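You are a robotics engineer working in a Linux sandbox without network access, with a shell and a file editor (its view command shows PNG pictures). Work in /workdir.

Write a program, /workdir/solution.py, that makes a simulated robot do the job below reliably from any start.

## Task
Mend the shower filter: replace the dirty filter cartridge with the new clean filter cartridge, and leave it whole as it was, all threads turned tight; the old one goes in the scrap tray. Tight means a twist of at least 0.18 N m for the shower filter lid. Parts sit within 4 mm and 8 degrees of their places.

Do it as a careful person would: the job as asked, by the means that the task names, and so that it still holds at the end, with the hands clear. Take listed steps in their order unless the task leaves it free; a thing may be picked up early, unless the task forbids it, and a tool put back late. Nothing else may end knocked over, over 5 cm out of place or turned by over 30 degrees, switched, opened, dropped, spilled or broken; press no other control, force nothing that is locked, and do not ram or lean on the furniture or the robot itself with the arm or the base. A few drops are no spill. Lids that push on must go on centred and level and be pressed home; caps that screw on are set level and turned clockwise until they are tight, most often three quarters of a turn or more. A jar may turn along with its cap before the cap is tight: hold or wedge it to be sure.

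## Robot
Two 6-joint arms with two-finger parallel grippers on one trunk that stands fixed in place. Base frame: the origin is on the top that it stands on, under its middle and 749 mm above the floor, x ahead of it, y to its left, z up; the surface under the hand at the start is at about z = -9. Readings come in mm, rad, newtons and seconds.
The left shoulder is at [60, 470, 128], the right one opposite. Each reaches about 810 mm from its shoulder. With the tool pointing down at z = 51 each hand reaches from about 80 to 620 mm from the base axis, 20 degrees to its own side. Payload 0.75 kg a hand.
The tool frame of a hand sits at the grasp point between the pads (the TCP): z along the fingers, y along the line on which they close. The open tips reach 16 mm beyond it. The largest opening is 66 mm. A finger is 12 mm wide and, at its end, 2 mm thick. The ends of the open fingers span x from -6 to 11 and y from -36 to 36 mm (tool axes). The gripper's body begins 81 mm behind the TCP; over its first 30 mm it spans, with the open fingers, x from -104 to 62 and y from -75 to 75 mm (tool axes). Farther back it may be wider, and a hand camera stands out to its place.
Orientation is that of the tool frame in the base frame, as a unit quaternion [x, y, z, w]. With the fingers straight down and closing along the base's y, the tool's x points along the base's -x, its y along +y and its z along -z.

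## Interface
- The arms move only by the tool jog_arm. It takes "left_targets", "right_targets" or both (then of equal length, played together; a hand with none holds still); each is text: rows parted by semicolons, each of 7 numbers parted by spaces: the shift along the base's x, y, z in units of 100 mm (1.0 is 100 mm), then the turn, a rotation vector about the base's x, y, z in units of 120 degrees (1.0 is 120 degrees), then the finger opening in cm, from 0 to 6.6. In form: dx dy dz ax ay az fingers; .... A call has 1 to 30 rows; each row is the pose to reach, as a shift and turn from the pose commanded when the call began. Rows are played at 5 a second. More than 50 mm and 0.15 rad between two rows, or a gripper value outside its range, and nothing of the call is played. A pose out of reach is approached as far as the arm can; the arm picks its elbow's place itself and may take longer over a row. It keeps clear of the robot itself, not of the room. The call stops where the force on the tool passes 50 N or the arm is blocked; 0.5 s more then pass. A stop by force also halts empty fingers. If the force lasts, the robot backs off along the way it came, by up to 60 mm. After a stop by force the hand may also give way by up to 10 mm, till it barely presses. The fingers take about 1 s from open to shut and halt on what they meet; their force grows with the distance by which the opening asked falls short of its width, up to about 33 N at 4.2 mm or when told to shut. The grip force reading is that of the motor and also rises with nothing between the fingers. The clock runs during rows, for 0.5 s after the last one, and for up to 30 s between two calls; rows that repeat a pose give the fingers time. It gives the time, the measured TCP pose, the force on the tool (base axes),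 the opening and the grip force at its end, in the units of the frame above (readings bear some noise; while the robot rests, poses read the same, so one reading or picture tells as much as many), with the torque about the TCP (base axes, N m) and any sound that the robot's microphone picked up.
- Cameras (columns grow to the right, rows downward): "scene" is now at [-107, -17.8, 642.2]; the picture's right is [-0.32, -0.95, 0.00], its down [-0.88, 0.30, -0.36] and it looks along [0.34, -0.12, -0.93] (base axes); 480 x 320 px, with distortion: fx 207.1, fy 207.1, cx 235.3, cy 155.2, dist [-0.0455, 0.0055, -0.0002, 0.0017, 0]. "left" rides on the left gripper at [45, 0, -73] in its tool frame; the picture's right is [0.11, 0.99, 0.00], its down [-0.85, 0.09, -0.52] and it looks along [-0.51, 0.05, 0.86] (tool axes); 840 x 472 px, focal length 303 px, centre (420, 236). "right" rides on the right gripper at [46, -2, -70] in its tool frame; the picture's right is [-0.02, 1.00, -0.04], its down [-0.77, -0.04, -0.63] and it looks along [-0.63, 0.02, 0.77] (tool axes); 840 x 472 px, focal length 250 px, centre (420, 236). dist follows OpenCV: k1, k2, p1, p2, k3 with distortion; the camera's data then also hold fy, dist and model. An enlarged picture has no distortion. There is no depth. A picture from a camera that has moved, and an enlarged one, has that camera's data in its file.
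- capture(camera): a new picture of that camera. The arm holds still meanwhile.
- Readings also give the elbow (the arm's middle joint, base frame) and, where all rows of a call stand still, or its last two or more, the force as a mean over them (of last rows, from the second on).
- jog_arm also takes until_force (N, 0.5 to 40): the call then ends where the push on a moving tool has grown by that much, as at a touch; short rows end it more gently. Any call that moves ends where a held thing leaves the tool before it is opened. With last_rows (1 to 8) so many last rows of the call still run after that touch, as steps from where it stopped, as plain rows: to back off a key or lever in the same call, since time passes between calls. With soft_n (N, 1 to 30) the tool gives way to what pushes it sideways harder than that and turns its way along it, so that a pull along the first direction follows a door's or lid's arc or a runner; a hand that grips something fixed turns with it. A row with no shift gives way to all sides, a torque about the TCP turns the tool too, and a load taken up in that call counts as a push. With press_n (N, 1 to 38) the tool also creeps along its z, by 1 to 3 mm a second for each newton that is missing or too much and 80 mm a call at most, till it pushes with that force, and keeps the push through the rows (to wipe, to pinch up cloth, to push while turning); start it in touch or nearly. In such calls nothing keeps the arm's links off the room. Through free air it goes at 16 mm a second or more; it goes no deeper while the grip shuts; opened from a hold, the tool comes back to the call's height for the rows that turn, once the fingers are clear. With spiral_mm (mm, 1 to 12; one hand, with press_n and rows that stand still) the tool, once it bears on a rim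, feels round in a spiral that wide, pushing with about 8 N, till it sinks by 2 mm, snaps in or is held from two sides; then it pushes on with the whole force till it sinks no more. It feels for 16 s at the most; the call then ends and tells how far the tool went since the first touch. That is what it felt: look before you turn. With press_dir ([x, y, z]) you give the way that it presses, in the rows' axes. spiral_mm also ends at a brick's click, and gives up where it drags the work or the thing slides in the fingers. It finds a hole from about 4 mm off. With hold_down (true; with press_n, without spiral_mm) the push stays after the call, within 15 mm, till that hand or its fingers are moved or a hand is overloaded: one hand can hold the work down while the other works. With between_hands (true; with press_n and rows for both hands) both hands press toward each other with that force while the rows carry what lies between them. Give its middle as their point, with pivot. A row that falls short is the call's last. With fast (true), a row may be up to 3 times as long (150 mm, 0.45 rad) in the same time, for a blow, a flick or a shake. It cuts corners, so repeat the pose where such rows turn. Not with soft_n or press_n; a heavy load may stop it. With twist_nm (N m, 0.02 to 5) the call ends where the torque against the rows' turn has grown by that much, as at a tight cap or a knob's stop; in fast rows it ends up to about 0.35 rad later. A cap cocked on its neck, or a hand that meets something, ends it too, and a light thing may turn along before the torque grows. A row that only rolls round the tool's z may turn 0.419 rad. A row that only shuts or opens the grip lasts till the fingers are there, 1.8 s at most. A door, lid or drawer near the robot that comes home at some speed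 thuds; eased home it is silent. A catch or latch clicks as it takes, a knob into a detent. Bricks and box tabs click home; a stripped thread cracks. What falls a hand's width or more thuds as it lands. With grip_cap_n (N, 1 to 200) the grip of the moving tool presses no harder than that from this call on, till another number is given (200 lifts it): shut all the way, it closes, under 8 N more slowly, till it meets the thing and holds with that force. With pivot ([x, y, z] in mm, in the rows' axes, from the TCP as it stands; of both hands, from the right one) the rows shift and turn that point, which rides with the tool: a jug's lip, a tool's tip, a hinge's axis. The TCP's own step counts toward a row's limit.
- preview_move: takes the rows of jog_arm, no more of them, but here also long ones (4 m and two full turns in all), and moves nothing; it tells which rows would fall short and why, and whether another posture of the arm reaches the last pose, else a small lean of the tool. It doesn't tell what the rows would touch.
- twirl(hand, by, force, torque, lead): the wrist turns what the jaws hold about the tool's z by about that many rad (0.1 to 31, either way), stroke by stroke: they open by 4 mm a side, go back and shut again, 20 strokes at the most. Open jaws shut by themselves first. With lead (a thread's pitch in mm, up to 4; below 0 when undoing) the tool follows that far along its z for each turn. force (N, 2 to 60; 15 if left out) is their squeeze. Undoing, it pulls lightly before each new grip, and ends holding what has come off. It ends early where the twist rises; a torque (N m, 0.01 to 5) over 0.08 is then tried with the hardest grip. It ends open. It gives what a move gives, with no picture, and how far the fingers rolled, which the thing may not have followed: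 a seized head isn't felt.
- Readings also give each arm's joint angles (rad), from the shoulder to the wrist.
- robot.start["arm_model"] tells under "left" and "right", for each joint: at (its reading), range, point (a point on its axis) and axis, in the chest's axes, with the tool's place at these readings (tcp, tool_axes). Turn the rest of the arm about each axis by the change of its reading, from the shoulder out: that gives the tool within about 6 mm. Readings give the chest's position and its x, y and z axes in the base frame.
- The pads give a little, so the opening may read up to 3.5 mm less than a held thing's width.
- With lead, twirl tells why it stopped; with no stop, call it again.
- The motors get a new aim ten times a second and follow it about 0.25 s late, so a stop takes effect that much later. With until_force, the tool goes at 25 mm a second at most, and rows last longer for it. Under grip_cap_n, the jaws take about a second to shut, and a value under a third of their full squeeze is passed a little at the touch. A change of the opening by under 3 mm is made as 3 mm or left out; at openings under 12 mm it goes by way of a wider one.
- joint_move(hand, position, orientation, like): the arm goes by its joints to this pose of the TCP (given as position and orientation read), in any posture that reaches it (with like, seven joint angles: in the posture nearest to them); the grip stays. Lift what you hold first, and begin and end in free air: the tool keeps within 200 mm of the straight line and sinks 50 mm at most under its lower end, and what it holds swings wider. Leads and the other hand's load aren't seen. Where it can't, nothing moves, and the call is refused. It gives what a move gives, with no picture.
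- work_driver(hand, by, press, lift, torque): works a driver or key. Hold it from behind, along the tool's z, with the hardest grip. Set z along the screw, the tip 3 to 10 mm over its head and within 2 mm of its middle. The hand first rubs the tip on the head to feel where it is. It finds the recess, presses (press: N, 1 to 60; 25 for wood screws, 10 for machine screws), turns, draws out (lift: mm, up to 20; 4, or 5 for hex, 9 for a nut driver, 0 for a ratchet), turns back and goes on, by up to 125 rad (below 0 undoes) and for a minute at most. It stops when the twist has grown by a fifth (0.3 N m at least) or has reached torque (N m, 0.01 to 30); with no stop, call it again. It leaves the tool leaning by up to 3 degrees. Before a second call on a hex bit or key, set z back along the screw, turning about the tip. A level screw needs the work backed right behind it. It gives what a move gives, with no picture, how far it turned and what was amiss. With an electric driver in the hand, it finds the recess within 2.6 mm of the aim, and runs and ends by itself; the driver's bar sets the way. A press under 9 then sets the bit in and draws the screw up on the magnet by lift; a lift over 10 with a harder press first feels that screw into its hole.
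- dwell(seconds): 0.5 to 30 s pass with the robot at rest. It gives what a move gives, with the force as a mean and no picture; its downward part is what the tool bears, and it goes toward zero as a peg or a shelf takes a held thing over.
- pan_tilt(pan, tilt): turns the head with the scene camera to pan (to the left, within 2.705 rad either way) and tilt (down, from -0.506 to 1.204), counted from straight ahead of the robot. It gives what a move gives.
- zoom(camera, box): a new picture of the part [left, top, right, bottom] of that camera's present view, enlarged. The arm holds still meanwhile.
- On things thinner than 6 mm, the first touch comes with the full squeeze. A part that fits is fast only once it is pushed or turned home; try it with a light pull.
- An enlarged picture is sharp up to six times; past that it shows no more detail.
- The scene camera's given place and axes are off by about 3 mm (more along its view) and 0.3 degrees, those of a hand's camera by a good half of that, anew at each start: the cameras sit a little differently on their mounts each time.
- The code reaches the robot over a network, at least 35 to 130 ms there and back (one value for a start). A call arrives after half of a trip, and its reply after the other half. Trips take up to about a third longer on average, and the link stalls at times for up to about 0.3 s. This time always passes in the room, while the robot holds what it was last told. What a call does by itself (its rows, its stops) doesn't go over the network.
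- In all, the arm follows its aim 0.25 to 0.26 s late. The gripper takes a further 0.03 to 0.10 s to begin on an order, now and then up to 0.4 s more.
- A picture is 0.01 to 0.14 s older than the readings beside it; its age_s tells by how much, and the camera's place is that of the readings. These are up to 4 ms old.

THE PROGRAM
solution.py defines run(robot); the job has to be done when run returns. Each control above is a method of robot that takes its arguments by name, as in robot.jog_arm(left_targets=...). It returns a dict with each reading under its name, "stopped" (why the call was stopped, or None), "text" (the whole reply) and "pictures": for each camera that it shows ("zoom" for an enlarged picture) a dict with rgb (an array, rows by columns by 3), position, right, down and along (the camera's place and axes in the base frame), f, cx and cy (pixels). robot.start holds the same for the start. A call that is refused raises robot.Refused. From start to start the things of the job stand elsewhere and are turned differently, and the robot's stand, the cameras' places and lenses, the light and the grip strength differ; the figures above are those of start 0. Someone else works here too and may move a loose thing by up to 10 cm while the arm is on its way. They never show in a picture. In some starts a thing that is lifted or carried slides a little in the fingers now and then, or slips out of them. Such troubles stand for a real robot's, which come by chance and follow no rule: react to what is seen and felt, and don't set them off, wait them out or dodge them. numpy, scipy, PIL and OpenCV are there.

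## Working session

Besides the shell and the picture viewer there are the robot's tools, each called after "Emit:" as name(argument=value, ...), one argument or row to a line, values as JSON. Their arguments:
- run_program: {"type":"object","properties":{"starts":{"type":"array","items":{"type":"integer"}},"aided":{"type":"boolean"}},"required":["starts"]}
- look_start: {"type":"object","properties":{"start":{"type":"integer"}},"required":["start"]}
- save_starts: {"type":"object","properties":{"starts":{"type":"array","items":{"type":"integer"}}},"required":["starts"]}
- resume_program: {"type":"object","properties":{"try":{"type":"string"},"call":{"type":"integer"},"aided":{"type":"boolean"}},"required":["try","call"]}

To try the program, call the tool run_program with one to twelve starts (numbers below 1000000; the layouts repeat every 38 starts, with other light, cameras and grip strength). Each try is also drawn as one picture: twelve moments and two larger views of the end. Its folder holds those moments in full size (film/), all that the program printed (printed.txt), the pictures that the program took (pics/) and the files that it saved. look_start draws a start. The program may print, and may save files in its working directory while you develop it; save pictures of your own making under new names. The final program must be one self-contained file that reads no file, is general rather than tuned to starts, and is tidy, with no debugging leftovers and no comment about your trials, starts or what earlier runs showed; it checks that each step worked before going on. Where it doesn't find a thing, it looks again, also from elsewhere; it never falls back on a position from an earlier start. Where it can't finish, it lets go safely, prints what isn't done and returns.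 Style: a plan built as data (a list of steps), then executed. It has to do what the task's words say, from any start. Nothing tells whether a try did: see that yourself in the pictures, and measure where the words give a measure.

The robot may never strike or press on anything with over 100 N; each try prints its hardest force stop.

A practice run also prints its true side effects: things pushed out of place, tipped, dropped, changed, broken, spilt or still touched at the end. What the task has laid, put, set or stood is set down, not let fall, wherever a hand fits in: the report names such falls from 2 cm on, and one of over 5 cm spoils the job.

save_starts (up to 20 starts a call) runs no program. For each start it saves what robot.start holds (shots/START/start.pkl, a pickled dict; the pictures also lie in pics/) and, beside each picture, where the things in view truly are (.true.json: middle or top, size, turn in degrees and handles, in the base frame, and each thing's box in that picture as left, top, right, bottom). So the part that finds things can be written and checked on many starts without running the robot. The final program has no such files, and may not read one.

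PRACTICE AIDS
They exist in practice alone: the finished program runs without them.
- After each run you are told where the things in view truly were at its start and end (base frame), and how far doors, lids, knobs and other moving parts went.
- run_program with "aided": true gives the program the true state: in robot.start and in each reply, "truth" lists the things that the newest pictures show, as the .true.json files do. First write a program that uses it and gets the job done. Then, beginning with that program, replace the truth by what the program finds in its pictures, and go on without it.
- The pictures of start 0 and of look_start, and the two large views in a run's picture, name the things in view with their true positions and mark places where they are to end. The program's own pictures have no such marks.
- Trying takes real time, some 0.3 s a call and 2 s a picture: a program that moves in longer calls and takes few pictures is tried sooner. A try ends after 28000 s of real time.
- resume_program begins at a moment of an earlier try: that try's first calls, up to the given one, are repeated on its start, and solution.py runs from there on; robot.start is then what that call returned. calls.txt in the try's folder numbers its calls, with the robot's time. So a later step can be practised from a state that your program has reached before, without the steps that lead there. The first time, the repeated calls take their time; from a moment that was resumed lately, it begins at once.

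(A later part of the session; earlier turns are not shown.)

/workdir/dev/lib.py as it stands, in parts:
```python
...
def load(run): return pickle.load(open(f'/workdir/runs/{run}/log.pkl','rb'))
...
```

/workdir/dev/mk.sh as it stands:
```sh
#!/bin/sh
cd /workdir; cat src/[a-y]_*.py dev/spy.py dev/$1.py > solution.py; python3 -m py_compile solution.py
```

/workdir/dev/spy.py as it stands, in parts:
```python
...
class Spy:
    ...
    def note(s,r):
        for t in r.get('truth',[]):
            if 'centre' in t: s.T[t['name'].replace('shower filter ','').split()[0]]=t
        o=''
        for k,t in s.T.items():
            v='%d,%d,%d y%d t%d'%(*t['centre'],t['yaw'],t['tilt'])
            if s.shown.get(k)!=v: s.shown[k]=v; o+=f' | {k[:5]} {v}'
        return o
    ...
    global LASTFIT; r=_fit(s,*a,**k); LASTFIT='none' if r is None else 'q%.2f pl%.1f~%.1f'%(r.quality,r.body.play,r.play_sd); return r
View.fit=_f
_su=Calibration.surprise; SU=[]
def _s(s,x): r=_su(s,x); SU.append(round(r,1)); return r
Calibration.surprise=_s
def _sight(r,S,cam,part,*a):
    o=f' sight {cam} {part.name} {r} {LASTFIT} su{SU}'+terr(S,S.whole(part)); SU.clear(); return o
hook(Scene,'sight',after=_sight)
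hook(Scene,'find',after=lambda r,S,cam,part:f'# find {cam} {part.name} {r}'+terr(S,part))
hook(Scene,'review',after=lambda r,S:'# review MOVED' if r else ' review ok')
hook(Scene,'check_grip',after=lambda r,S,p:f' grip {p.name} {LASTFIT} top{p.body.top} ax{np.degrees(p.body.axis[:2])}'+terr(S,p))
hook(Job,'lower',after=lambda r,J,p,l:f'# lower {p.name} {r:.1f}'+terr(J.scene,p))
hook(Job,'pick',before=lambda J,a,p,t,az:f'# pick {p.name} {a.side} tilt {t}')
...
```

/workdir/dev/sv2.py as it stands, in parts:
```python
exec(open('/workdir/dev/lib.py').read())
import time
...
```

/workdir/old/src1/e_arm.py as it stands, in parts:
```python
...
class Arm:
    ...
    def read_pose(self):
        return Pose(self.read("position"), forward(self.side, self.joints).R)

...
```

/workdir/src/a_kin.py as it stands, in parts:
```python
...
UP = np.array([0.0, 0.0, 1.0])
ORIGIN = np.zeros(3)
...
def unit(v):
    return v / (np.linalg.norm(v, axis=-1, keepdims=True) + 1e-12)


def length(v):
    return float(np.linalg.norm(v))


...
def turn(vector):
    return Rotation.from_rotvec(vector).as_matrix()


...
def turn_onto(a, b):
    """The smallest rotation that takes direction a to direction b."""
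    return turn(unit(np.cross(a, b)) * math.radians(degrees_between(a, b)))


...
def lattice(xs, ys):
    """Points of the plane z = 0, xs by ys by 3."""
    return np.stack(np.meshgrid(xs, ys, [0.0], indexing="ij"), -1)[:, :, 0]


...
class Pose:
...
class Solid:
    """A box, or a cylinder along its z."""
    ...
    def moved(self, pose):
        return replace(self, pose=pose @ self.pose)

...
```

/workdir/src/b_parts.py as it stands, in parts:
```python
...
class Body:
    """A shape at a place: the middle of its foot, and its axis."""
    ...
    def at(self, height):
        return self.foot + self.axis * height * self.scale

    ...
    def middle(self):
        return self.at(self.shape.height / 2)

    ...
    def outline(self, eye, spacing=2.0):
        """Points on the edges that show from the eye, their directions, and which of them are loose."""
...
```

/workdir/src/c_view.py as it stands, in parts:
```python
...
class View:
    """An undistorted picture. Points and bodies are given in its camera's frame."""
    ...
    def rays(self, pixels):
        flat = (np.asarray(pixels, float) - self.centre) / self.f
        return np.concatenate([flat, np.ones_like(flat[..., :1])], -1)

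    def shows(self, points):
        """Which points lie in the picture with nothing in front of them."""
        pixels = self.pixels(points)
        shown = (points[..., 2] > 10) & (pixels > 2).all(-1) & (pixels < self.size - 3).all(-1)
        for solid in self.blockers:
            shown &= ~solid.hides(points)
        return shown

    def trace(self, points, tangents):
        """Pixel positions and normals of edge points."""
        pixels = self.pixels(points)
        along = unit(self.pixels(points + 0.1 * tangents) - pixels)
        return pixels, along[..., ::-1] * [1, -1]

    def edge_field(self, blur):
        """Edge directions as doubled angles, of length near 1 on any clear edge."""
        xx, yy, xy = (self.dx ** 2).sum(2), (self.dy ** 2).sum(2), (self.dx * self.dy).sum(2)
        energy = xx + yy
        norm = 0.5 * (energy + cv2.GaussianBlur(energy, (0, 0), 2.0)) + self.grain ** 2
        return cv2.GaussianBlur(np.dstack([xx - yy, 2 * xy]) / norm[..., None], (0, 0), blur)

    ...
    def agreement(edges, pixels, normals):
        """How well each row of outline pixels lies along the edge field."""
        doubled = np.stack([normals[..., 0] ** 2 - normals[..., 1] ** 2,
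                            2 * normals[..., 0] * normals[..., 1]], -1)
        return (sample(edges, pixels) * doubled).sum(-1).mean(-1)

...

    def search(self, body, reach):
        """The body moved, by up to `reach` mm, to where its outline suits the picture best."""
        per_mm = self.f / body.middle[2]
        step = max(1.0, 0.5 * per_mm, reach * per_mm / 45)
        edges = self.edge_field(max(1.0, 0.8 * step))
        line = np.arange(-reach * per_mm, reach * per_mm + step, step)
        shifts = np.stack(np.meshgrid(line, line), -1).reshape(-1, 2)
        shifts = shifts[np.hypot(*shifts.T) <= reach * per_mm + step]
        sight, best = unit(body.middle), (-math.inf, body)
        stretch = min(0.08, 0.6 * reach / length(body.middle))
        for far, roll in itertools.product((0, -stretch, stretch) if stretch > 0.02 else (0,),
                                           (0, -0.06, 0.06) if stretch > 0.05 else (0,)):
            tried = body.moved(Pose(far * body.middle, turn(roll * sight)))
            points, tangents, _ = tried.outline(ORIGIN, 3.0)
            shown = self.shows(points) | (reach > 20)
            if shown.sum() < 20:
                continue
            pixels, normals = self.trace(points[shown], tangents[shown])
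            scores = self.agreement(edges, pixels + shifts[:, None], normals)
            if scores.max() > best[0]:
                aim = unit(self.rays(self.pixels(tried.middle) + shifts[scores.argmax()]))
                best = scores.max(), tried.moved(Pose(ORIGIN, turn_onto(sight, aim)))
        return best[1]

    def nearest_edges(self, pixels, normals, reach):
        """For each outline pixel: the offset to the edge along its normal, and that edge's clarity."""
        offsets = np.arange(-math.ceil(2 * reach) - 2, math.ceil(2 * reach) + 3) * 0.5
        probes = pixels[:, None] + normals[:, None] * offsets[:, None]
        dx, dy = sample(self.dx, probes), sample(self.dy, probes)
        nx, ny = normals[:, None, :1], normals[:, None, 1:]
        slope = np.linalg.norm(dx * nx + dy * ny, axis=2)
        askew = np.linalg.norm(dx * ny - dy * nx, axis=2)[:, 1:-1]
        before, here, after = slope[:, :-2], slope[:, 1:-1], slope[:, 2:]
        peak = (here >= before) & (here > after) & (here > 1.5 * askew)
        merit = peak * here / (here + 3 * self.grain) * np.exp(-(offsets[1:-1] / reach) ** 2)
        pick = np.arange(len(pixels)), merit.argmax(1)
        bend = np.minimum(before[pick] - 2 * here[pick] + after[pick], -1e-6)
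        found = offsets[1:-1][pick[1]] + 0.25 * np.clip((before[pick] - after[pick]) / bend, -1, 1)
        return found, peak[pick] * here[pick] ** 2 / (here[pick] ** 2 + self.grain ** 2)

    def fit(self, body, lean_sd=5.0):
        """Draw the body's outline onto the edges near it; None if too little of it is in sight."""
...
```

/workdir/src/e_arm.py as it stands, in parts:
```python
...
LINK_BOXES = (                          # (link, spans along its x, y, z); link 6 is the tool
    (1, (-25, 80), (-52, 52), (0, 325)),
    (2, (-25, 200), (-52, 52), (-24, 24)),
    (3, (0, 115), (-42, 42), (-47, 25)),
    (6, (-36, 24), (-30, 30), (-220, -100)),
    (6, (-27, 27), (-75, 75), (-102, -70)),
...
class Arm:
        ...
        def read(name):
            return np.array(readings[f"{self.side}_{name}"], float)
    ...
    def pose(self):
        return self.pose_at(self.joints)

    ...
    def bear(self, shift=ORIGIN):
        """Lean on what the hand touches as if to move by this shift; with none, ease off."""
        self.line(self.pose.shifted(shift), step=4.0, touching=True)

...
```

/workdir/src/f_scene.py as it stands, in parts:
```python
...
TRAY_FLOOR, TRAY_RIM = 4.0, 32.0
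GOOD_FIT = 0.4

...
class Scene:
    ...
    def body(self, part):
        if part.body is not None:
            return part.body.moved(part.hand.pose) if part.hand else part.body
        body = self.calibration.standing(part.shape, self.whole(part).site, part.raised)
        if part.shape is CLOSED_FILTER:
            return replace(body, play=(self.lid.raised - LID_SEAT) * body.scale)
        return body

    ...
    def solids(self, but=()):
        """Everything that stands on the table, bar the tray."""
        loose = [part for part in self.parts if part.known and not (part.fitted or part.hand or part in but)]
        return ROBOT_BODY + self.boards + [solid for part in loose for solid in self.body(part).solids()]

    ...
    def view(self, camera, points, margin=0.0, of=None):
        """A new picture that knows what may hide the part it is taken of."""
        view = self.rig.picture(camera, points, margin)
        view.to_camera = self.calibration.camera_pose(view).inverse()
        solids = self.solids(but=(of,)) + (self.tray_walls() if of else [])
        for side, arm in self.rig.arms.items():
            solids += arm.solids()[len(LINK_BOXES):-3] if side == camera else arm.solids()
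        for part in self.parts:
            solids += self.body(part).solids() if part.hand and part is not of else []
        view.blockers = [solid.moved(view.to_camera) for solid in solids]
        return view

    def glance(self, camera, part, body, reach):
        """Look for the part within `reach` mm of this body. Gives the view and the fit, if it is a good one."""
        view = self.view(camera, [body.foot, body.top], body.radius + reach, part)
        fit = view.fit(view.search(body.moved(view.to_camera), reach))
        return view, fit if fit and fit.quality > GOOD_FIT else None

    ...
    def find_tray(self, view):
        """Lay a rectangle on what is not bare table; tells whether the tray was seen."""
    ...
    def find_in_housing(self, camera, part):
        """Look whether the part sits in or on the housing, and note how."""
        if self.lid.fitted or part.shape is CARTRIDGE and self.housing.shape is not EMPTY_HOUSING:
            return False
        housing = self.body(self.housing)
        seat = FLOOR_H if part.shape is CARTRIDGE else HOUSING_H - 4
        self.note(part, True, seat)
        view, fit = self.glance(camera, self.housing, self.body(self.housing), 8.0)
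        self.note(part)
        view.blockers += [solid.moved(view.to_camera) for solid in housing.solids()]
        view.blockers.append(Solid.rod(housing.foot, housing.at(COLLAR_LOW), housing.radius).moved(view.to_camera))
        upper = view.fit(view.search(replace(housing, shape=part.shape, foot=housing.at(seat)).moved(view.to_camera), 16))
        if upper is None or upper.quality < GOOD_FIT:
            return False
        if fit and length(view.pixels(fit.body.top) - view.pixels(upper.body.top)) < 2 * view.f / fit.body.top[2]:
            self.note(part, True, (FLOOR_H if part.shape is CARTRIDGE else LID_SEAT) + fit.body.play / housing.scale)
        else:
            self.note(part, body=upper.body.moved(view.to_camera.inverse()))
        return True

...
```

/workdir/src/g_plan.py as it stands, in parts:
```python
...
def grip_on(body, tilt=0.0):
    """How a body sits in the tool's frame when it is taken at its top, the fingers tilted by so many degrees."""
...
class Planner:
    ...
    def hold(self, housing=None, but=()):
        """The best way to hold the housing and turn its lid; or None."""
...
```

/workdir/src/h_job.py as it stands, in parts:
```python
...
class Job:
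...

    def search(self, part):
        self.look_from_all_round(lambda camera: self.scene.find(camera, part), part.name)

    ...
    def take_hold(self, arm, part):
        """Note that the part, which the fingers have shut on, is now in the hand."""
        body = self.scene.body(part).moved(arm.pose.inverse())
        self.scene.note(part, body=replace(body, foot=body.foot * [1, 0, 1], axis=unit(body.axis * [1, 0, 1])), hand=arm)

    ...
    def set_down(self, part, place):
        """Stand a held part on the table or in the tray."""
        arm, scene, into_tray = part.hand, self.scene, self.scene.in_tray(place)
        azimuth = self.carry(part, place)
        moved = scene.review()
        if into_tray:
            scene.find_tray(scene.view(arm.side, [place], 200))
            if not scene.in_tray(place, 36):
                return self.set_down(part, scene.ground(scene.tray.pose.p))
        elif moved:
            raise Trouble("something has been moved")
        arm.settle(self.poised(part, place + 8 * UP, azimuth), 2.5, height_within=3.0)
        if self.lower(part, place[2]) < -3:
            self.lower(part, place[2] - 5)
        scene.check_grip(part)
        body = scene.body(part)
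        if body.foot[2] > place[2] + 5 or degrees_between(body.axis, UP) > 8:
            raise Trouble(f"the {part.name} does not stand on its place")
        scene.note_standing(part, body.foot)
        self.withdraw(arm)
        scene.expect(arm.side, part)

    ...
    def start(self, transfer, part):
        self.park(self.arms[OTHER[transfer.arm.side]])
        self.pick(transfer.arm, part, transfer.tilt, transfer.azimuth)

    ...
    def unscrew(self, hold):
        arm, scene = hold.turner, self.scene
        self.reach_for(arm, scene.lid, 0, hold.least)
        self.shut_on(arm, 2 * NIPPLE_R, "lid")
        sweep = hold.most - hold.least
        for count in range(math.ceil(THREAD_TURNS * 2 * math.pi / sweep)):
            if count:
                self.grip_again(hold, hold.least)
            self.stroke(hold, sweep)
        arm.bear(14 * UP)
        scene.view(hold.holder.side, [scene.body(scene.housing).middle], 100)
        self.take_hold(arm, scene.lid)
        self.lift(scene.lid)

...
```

View /workdir/dev/v.png

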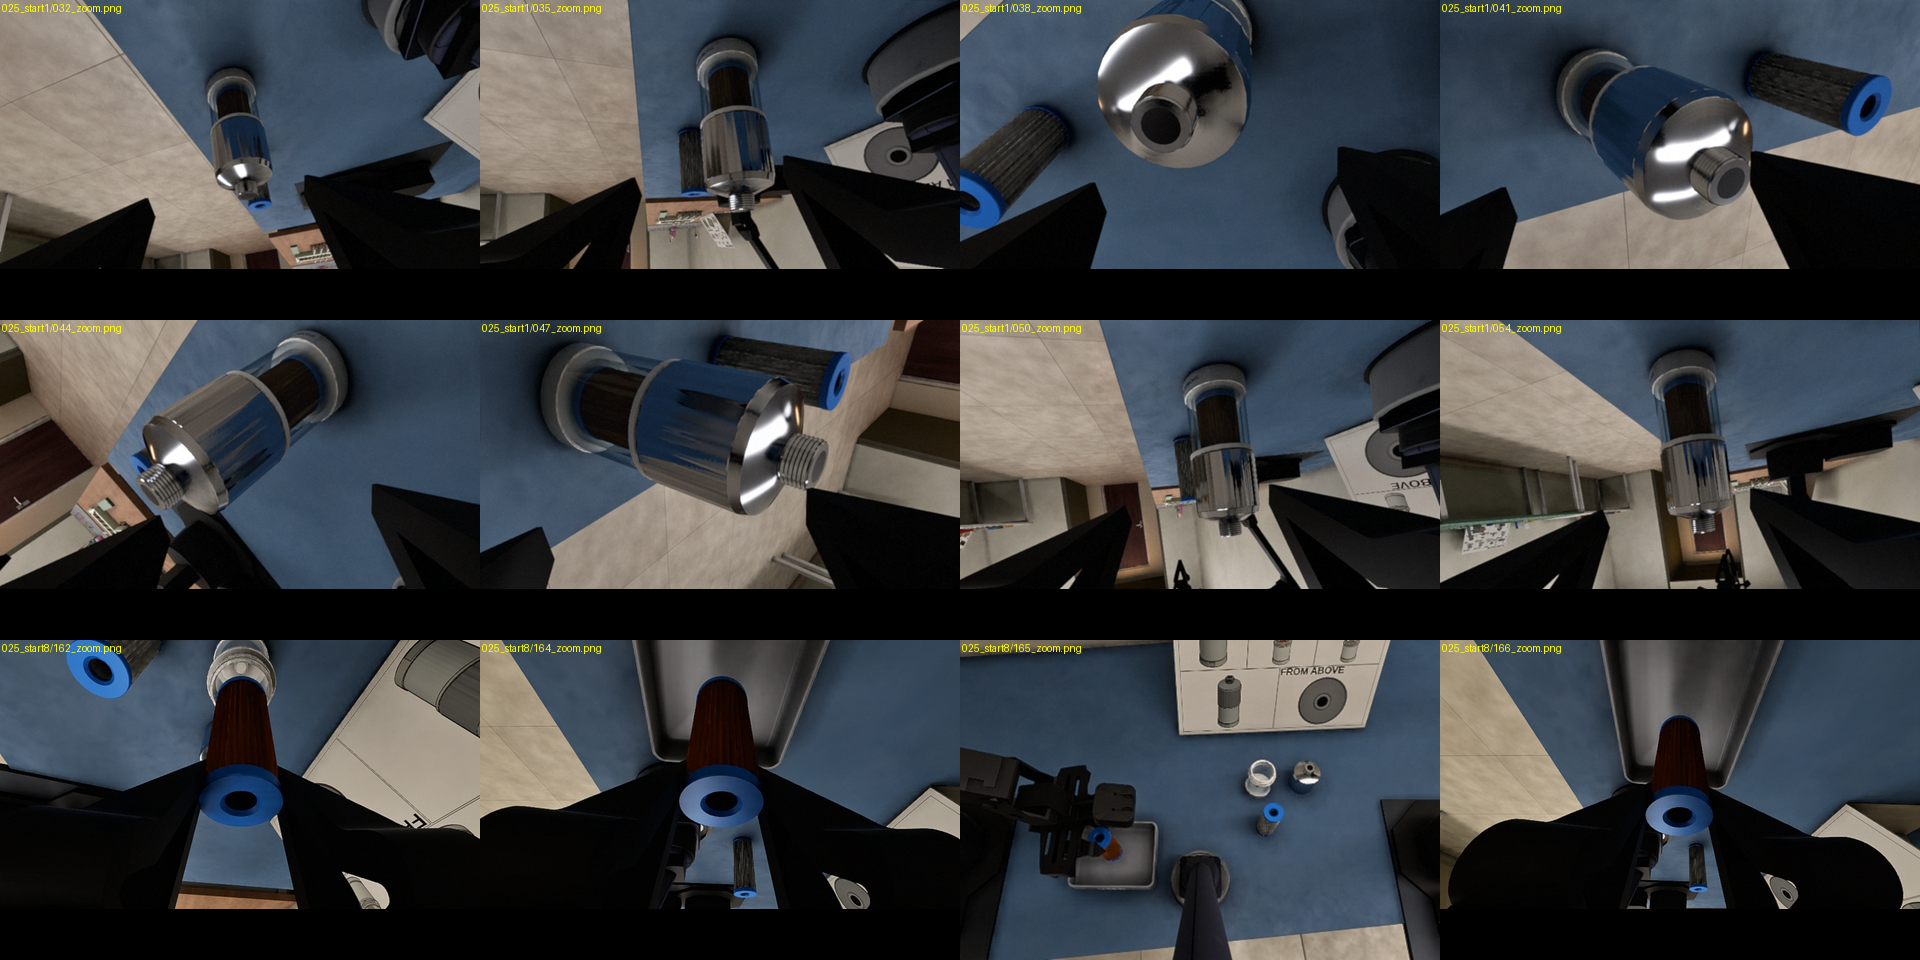

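```bash
cd /workdir && python3 - <<'E'
s=open('src/c_view.py').read()
a=s.index("    def search(self"); b=s.index("    def nearest_edges")
s=s[:a]+'''    def search(self, body, reach):
        """The best fit of the body within `reach` mm of where it is given; None if it is out of sight."""
        per_mm = self.f / max(body.middle[2], 30)
        step = max(1.0, 0.5 * per_mm, reach * per_mm / 35)
        edges = self.edge_field(max(1.0, 0.8 * step))
        line = np.arange(-reach * per_mm, reach * per_mm + step, step)
        shifts = lattice(line, line).reshape(-1, 3)[:, :2]
        shifts = shifts[np.hypot(*shifts.T) <= reach * per_mm + step]
        sight, doubt, starts = unit(body.middle), min(0.08, 0.6 * reach / length(body.middle)), []
        fars = np.linspace(-doubt, doubt, 1 + 2 * round(doubt / 0.03)) * (doubt > 0.015)
        for far, roll in itertools.product(fars, (0, -0.06, 0.06) if doubt > 0.05 else (0,)):
            tried = body.moved(Pose(far * body.middle, turn(roll * sight)))
            points, tangents, _ = tried.outline(ORIGIN, 3.0)
            shown = self.shows(points) | (reach > 20)
            if shown.sum() >= 20:
                pixels, normals = self.trace(points[shown], tangents[shown])
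                scores = self.agreement(edges, pixels + shifts[:, None], normals)
                aim = unit(self.rays(self.pixels(tried.middle) + shifts[scores.argmax()]))
                starts.append((scores.max(), tried.moved(Pose(ORIGIN, turn_onto(sight, aim)))))
        fits = [self.fit(start) for _, start in sorted(starts, key=lambda start: -start[0])[:5]]
        return max(filter(None, fits), key=lambda fit: fit.quality, default=None)

'''+s[b:]
open('src/c_view.py','w').write(s)
s=open('src/f_scene.py').read()
s=s.replace("fit = view.fit(view.search(body.moved(view.to_camera), reach))","fit = view.search(body.moved(view.to_camera), reach)")
s=s.replace("upper = view.fit(view.search(replace(housing, shape=part.shape, foot=housing.at(seat)).moved(view.to_camera), 16))","upper = view.search(replace(housing, shape=part.shape, foot=housing.at(seat)).moved(view.to_camera), 16)")
s=s.replace("arm.solids()[len(LINK_BOXES):-3]","arm.solids()[len(LINK_BOXES):-1]")
s=s.replace("GOOD_FIT = 0.4","GOOD_FIT = 0.45")
open('src/f_scene.py','w').write(s)
s=open('src/h_job.py').read()
s=s.replace('''        arm.bear(14 * UP)
        scene.view(hold.holder.side, [scene.body(scene.housing).middle], 100)
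        self.take_hold(arm, scene.lid)
''','''        scene.note(scene.lid, body=grip_on(scene.body(scene.lid)), hand=arm)
        arm.bear(14 * UP)
        scene.sight(hold.holder.side, scene.housing)
''')
s=s.replace('''            scene.find_tray(scene.view(arm.side, [place], 200))
''','''            scene.view(arm.side, [place], 200)
''')
open('src/h_job.py','w').write(s)
s=open('dev/spy.py').read()
s=s.replace('''View.fit=_f
''','''View.fit=_f
_search=View.search; REC=open('fits.pkl','wb')
def _se(s,b,reach):
    global LASTFIT; r=_search(s,b,reach); LASTFIT='none' if r is None else 'q%.2f pl%.1f~%.1f'%(r.quality,r.body.play,r.play_sd)
    record(s,b,reach,r and r.body); return r
def record(s,b,reach,r):
    nm=lambda b:b and ([g for g in ('CARTRIDGE','LID','EMPTY_HOUSING','OPEN_FILTER','CLOSED_FILTER') if b.shape is globals()[g]][0],b.foot,b.axis,b.scale,b.play)
    pickle.dump(dict(n=SPY.n,cam=s.camera,jpg=cv2.imencode('.jpg',s.rgb.astype(np.uint8),[1,97,cv2.IMWRITE_JPEG_SAMPLING_FACTOR,cv2.IMWRITE_JPEG_SAMPLING_FACTOR_444])[1],f=s.f,c=s.centre,joints=s.joints,rp=(s.read_pose.p,s.read_pose.R),tc=(s.to_camera.p,s.to_camera.R),
        bl=[(x.pose.p,x.pose.R,x.half,x.is_round) for x in s.blockers],b=nm(b),reach=reach,r=nm(r),T=dict(SPY.T)),REC); REC.flush()
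View.search=_se
''')
open('dev/spy.py','w').write(s)
open('dev/lib.py','a').write('''
def fits(run):
    f=open(f'/workdir/runs/{run}/fits.pkl','rb')
    while True:
        try: d=pickle.load(f)
        except EOFError: return
        R=d['rp'][1]; v=View(dict(rgb=cv2.imdecode(d['jpg'],1),f=d['f'],cx=d['c'][0],cy=d['c'][1],position=d['rp'][0],right=R[:,0],down=R[:,1],along=R[:,2]),d['cam'],d['joints'])
        v.to_camera=Pose(*d['tc']); v.blockers=[Solid(Pose(p,R),h,r) for p,R,h,r in d['bl']]
        mk=lambda b:b and Body(globals()[b[0]],*b[1:])
        d.update(v=v,name=d['b'][0],b=mk(d['b']),r=mk(d['r'])); yield d
''')
E
sed -i 's/^from/from/' dev/lib.py; dev/mk.sh exp8
```

```text
(no output)
```

Emit:
run_program(
  starts=[1,8,3,14],
  aided=true,
)

```text
start 1: the program ran to its end; ended at 96 s after 37 calls; force stops 0; side effects: none; picture: runs/026_start1/film.png
truly, at the start (base frame, mm): shower filter housing middle [200.0, 39.0, 41.0], turned 75.0 degrees; clean filter cartridge middle [222.0, 189.0, 50.0], turned 126.0 degrees; shower filter lid middle [200.0, 39.0, 108.0], turned -173.0 degrees; dirty filter cartridge middle [200.0, 39.0, 65.0], turned 75.0 degrees; scrap tray top [88.0, -157.0, 3.0], turned 80.0 degrees; scrap tray middle [88.0, -157.0, 13.0], turned 80.0 degrees
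truly, at the end (base frame, mm): shower filter housing middle [200.0, 39.0, 41.0], turned 75.0 degrees; clean filter cartridge middle [222.0, 189.0, 50.0], turned 126.0 degrees; shower filter lid middle [200.0, 39.0, 108.0], turned -173.0 degrees; dirty filter cartridge middle [200.0, 39.0, 65.0], turned 75.0 degrees; scrap tray top [88.0, -157.0, 3.0], turned 80.0 degrees; scrap tray middle [88.0, -157.0, 13.0], turned 80.0 degrees

start 8: the program ran to its end; ended at 368 s after 193 calls; force stops 0; side effects: sf body is still touched; sf lid is still touched; picture: runs/026_start8/film.png
truly, at the start (base frame, mm): shower filter housing middle [199.0, -115.0, 31.0], turned -141.0 degrees; clean filter cartridge middle [107.0, -126.0, 39.0], turned -108.0 degrees; shower filter lid middle [199.0, -115.0, 90.0], turned 30.0 degrees; dirty filter cartridge middle [199.0, -115.0, 52.0], turned -141.0 degrees; scrap tray top [48.0, 158.0, -2.0], turned -90.0 degrees; leaflet middle [422.0, -152.0, 122.0], turned -87.0 degrees
truly, at the end (base frame, mm): shower filter housing middle [200.0, -115.0, 31.0], turned -141.0 degrees; clean filter cartridge middle [200.0, -115.0, 52.0], turned -123.0 degrees; shower filter lid middle [200.0, -115.0, 95.0], turned 144.0 degrees; dirty filter cartridge middle [47.0, 153.0, 43.0], turned -155.0 degrees; leaflet middle [422.0, -152.0, 122.0], turned -87.0 degrees; scrap tray middle [49.0, 154.0, 10.0], turned -90.0 degrees

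start 3: the program ran to its end; ended at 325 s after 182 calls; force stops 0; side effects: sf body is still touched; sf lid is still touched; picture: runs/026_start3/film.png
truly, at the start (base frame, mm): shower filter housing middle [257.0, -142.0, 35.0], turned -94.0 degrees; clean filter cartridge middle [167.0, -198.0, 44.0], turned -93.0 degrees; shower filter lid middle [257.0, -142.0, 96.0], turned -94.0 degrees; dirty filter cartridge middle [257.0, -142.0, 57.0], turned -94.0 degrees; scrap tray top [101.0, 179.0, 1.0], turned -88.0 degrees; leaflet middle [524.0, -117.0, 130.0], turned -82.0 degrees
truly, at the end (base frame, mm): shower filter housing middle [257.0, -144.0, 35.0], turned -92.0 degrees; clean filter cartridge middle [257.0, -144.0, 57.0], turned -102.0 degrees; shower filter lid middle [257.0, -144.0, 102.0], turned 15.0 degrees; dirty filter cartridge middle [103.0, 183.0, 48.0], turned -66.0 degrees; scrap tray top [101.0, 179.0, 1.0], turned -88.0 degrees; leaflet middle [524.0, -117.0, 130.0], turned -82.0 degrees; scrap tray middle [101.0, 179.0, 12.0], turned -88.0 degrees

start 14: the program ran to its end; ended at 78 s after 34 calls; force stops 0; side effects: none; picture: runs/026_start14/film.png
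truly, at the start (base frame, mm): shower filter housing middle [109.0, 112.0, 37.0], turned 113.0 degrees; clean filter cartridge middle [115.0, 254.0, 45.0], turned 7.0 degrees; shower filter lid middle [109.0, 112.0, 101.0], turned 59.0 degrees; scrap tray top [217.0, -151.0, 2.0], turned 110.0 degrees; scrap tray middle [217.0, -151.0, 12.0], turned 110.0 degrees
truly, at the end (base frame, mm): shower filter housing middle [109.0, 112.0, 37.0], turned 113.0 degrees; clean filter cartridge middle [115.0, 254.0, 45.0], turned 7.0 degrees; shower filter lid middle [109.0, 112.0, 101.0], turned 59.0 degrees; dirty filter cartridge middle [109.0, 112.0, 59.0], turned 113.0 degrees; scrap tray top [217.0, -151.0, 2.0], turned 110.0 degrees; scrap tray middle [217.0, -151.0, 12.0], turned 110.0 degrees; leaflet middle [-178.0, -81.0, 124.0], turned 100.0 degrees
```

```bash
cd /workdir && for r in runs/026*; do echo == $r; grep -E '^#|False|EXTRA|STOP|^ grip' $r/out.txt | grep -vE '^# +(File|~|self|r=f)' | cut -c1-260; done
```

```text
== runs/026_start1
##  survey 0 0.0
# find scene filter True err [-0.3 -1.1 -3.5]
# find scene clean cartridge True err [ 1.2  1.2 -3.3]
##  calibrate 12 8.2
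# table -6.7~2.9 scale 1.077 l [-0.5  0.4  0.1 -0.1 -2.1 -1.1]~[0.8 0.2 0.2 0.1 0.2 0.4] r [-1.1  0.7  0.2  2.   1.8 -1.6]~[0.7 0.2 0.3 0.1 0.2 0.4]
##  make_room 35 87.8
##  take_lid_off 36 87.8
# hold right range 5.4
  37 jog_ R n30 d(192.3 251.2 -149.8) r81 > (483.1 -294.3 143.1) q0.06 F(-0 1 3) T-0.05 w65.9 EXTRA {'right hand out of reach, approached as far as the arm can': "row 29 (row 29: the arm can't take that pose from this posture; short by 35.0 mm and 0.105 rad)"}
# e_lid_off
#    arm.follow(path)
#    raise Trouble(f"the {self.side} arm was held up: {hindrance}")
#<run_path>.Trouble: the right arm was held up: right hand out of reach, approached as far as the arm can
#
== runs/026_start14
##  survey 0 0.0
# find scene filter True err [ 2.6 -1.3 -2.5]
# find scene clean cartridge True err [ 3.9  1.3 -2. ]
##  calibrate 12 5.1
# n calibrate
#    arm.follow(path)
#    reply = self.rig.call("jog_arm", **{f"{self.side}_targets": text}, **options)
#    raise Trouble(f"the robot refused {control}: {refusal}") from refusal
#<run_path>.Trouble: the robot refused jog_arm: row 24 steps farther than a row can; nothing moved
#
== runs/026_start3
##  survey 0 0.0
# find scene filter True err [ 2.8  2.5 -1.9]
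# find scene clean cartridge True err [ 3.   1.5 -2.5]
##  calibrate 12 5.5
# table -7.4~2.8 scale 0.982 l [ 0.4  0.7 -0.2  0.2  1.9  2.1]~[0.6 0.2 0.3 0.1 0.2 0.4] r [-0.9  0.2  0.   3.3  0.8  1. ]~[0.8 0.2 0.2 0.1 0.2 0.4]
##  make_room 35 83.2
##  take_lid_off 36 83.2
# hold left range 5.4
 grip lid q0.63 pl0.0~1.5 top[ 1.6 -0.3  4.4] ax[ 0.1 -0.1] err [ 0.1  3.2 -1.6]
 grip lid q0.55 pl0.0~1.5 top[ 2.  -0.5  4.6] ax[-0.4  0.2] err [ 1.2  1.8 -0.9]
# lower lid 1.0 err [ 1.   1.5 -1.9]
 grip lid q0.57 pl0.0~1.5 top[ 2.1 -0.5  4.2] ax[-0.7 -0.2] err [ 0.6  1.4 -1.5]
##  scrap_dirty_cartridge 113 218.7
# pick dirty cartridge right tilt 30
 grip dirty cartridge q0.63 pl0.0~1.5 top[-2.3 -0.5 -2.5] ax[-29.3  -0. ] err [ 1.6  3.7 -1.8]
 grip dirty cartridge q0.69 pl0.0~1.5 top[-2.1 -0.6 -2.4] ax[-29.3  -0.2] err [ 0.1  3.8 -3.6]
# lower dirty cartridge -1.3 err [ 0.2  3.  -3.4]
 grip dirty cartridge q0.62 pl0.0~1.5 top[-2.1 -0.3 -2.4] ax[-28.9   0. ] err [ 0.1  3.2 -3.4]
##  fit_clean_cartridge 133 246.7
# pick clean cartridge right tilt 0
 grip clean cartridge q0.76 pl0.0~1.5 top[ 1.1 -0.6 -7.8] ax[-0.6 -0.8] err [ 1.9  1.9 -2.1]
 grip clean cartridge q0.73 pl0.0~1.5 top[ 1.1 -1.  -7.6] ax[-0.4 -0.8] err [ 1.6  1.8 -1.3]
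# lower clean cartridge -5.6 err [ 1.5  1.9 -2.3]
# lower clean cartridge -0.3 err [ 0.9  1.8 -1.4]
##  put_lid_on 154 276.7
# hold left range 5.4
# pick lid right tilt 0
 grip lid q0.56 pl0.0~1.5 top[3.4 0.1 4.3] ax[-0.1  0.5] err [ 1.   2.7 -1.1]
 grip lid q0.64 pl0.0~1.5 top[ 3.5 -0.   4.3] ax[-0.1  0.3] err [ 0.5  2.6 -1.8]
# lower lid -0.7 err [ 0.9  3.  -1.3]
# table -3.8~2.4 scale 0.976 l [ 0.4  0.4 -0.4  0.1  2.1  2.2]~[0.6 0.2 0.2 0.1 0.1 0.2] r [-0.8  0.  -0.1  3.4  1.   1. ]~[0.4 0.1 0.2 0.  0.2 0.4]
== runs/026_start8
##  survey 0 0.0
# find scene filter True err [-0.5 -0.9 -0.1]
# find scene clean cartridge True err [-1.3 -0.2 -0.3]
##  calibrate 12 5.0
# table -9.9~2.8 scale 0.932 l [-0.2  0.5  0.1 -1.5 -2.4  3.1]~[0.6 0.2 0.3 0.1 0.2 0.4] r [-0.3  0.4  0.2  0.9  0.4  0.8]~[0.8 0.2 0.2 0.1 0.2 0.4]
##  make_room 35 84.3
##  take_lid_off 36 84.3
# hold left range 5.4
 grip lid q0.67 pl0.0~1.5 top[ 2.6 -0.2  4.8] ax[-0.  -0.3] err [-0.8 -0.4 -1.9]
 grip lid q0.54 pl0.0~1.5 top[ 2.9 -0.1  4.8] ax[-0.1  0.2] err [-1.6 -1.5 -1.8]
# lower lid 0.8 err [-1.1 -1.8 -2.1]
 grip lid q0.55 pl0.0~1.5 top[ 2.8 -0.4  4.5] ax[-0.6 -0.1] err [-1.  -2.  -1.8]
##  scrap_dirty_cartridge 118 235.3
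# pick dirty cartridge left tilt 15
 grip dirty cartridge q0.75 pl0.0~1.5 top[ 0.5  0.3 -5.5] ax[-15.   -0.1] err [-1.2 -1.5 -3.4]
 grip dirty cartridge q0.74 pl0.0~1.5 top[ 0.6 -0.  -5.2] ax[-15.1  -0.1] err [2.4 0.4 0.2]
# lower dirty cartridge 2.6 err [ 3.2 -0.2 -0.5]
 grip dirty cartridge q0.70 pl0.0~1.5 top[ 0.1 -0.2 -5.5] ax[-16.3  -0.3] err [ 3.3  0.3 -0.1]
##  fit_clean_cartridge 140 274.0
# pick clean cartridge right tilt 0
 grip clean cartridge q0.79 pl0.0~1.5 top[ 1.7 -0.5 -7.8] ax[-0.5 -0.2] err [-0.5 -1.5 -2.2]
 grip clean cartridge q0.76 pl0.0~1.5 top[ 1.8 -0.5 -7.9] ax[-0.4 -0.2] err [ 0.1 -0.4 -2.2]
# lower clean cartridge -6.1 err [ 0.7 -1.7 -2.5]
# lower clean cartridge 0.4 err [ 0.1 -1.5 -2.6]
##  put_lid_on 162 310.1
# hold left range 5.4
# pick lid right tilt 0
 grip lid q0.57 pl0.0~1.5 top[ 2.1 -0.8  5.3] ax[-0.  -0.1] err [ 0.  -2.6 -2.2]
 grip lid q0.68 pl0.0~1.5 top[ 1.7 -0.2  6.5] ax[ 0.2 -0.1] err [-0.4 -1.4 -2.6]
# lower lid 0.4 err [-0.1 -0.3 -2.5]
# table -8.1~2.3 scale 0.931 l [-0.2  0.4 -0.5 -1.6 -2.   3.5]~[0.6 0.1 0.1 0.  0.1 0.2] r [-0.5  0.2  0.1  0.9  0.4  0.6]~[0.4 0.2 0.2 0.  0.1 0.4]
```

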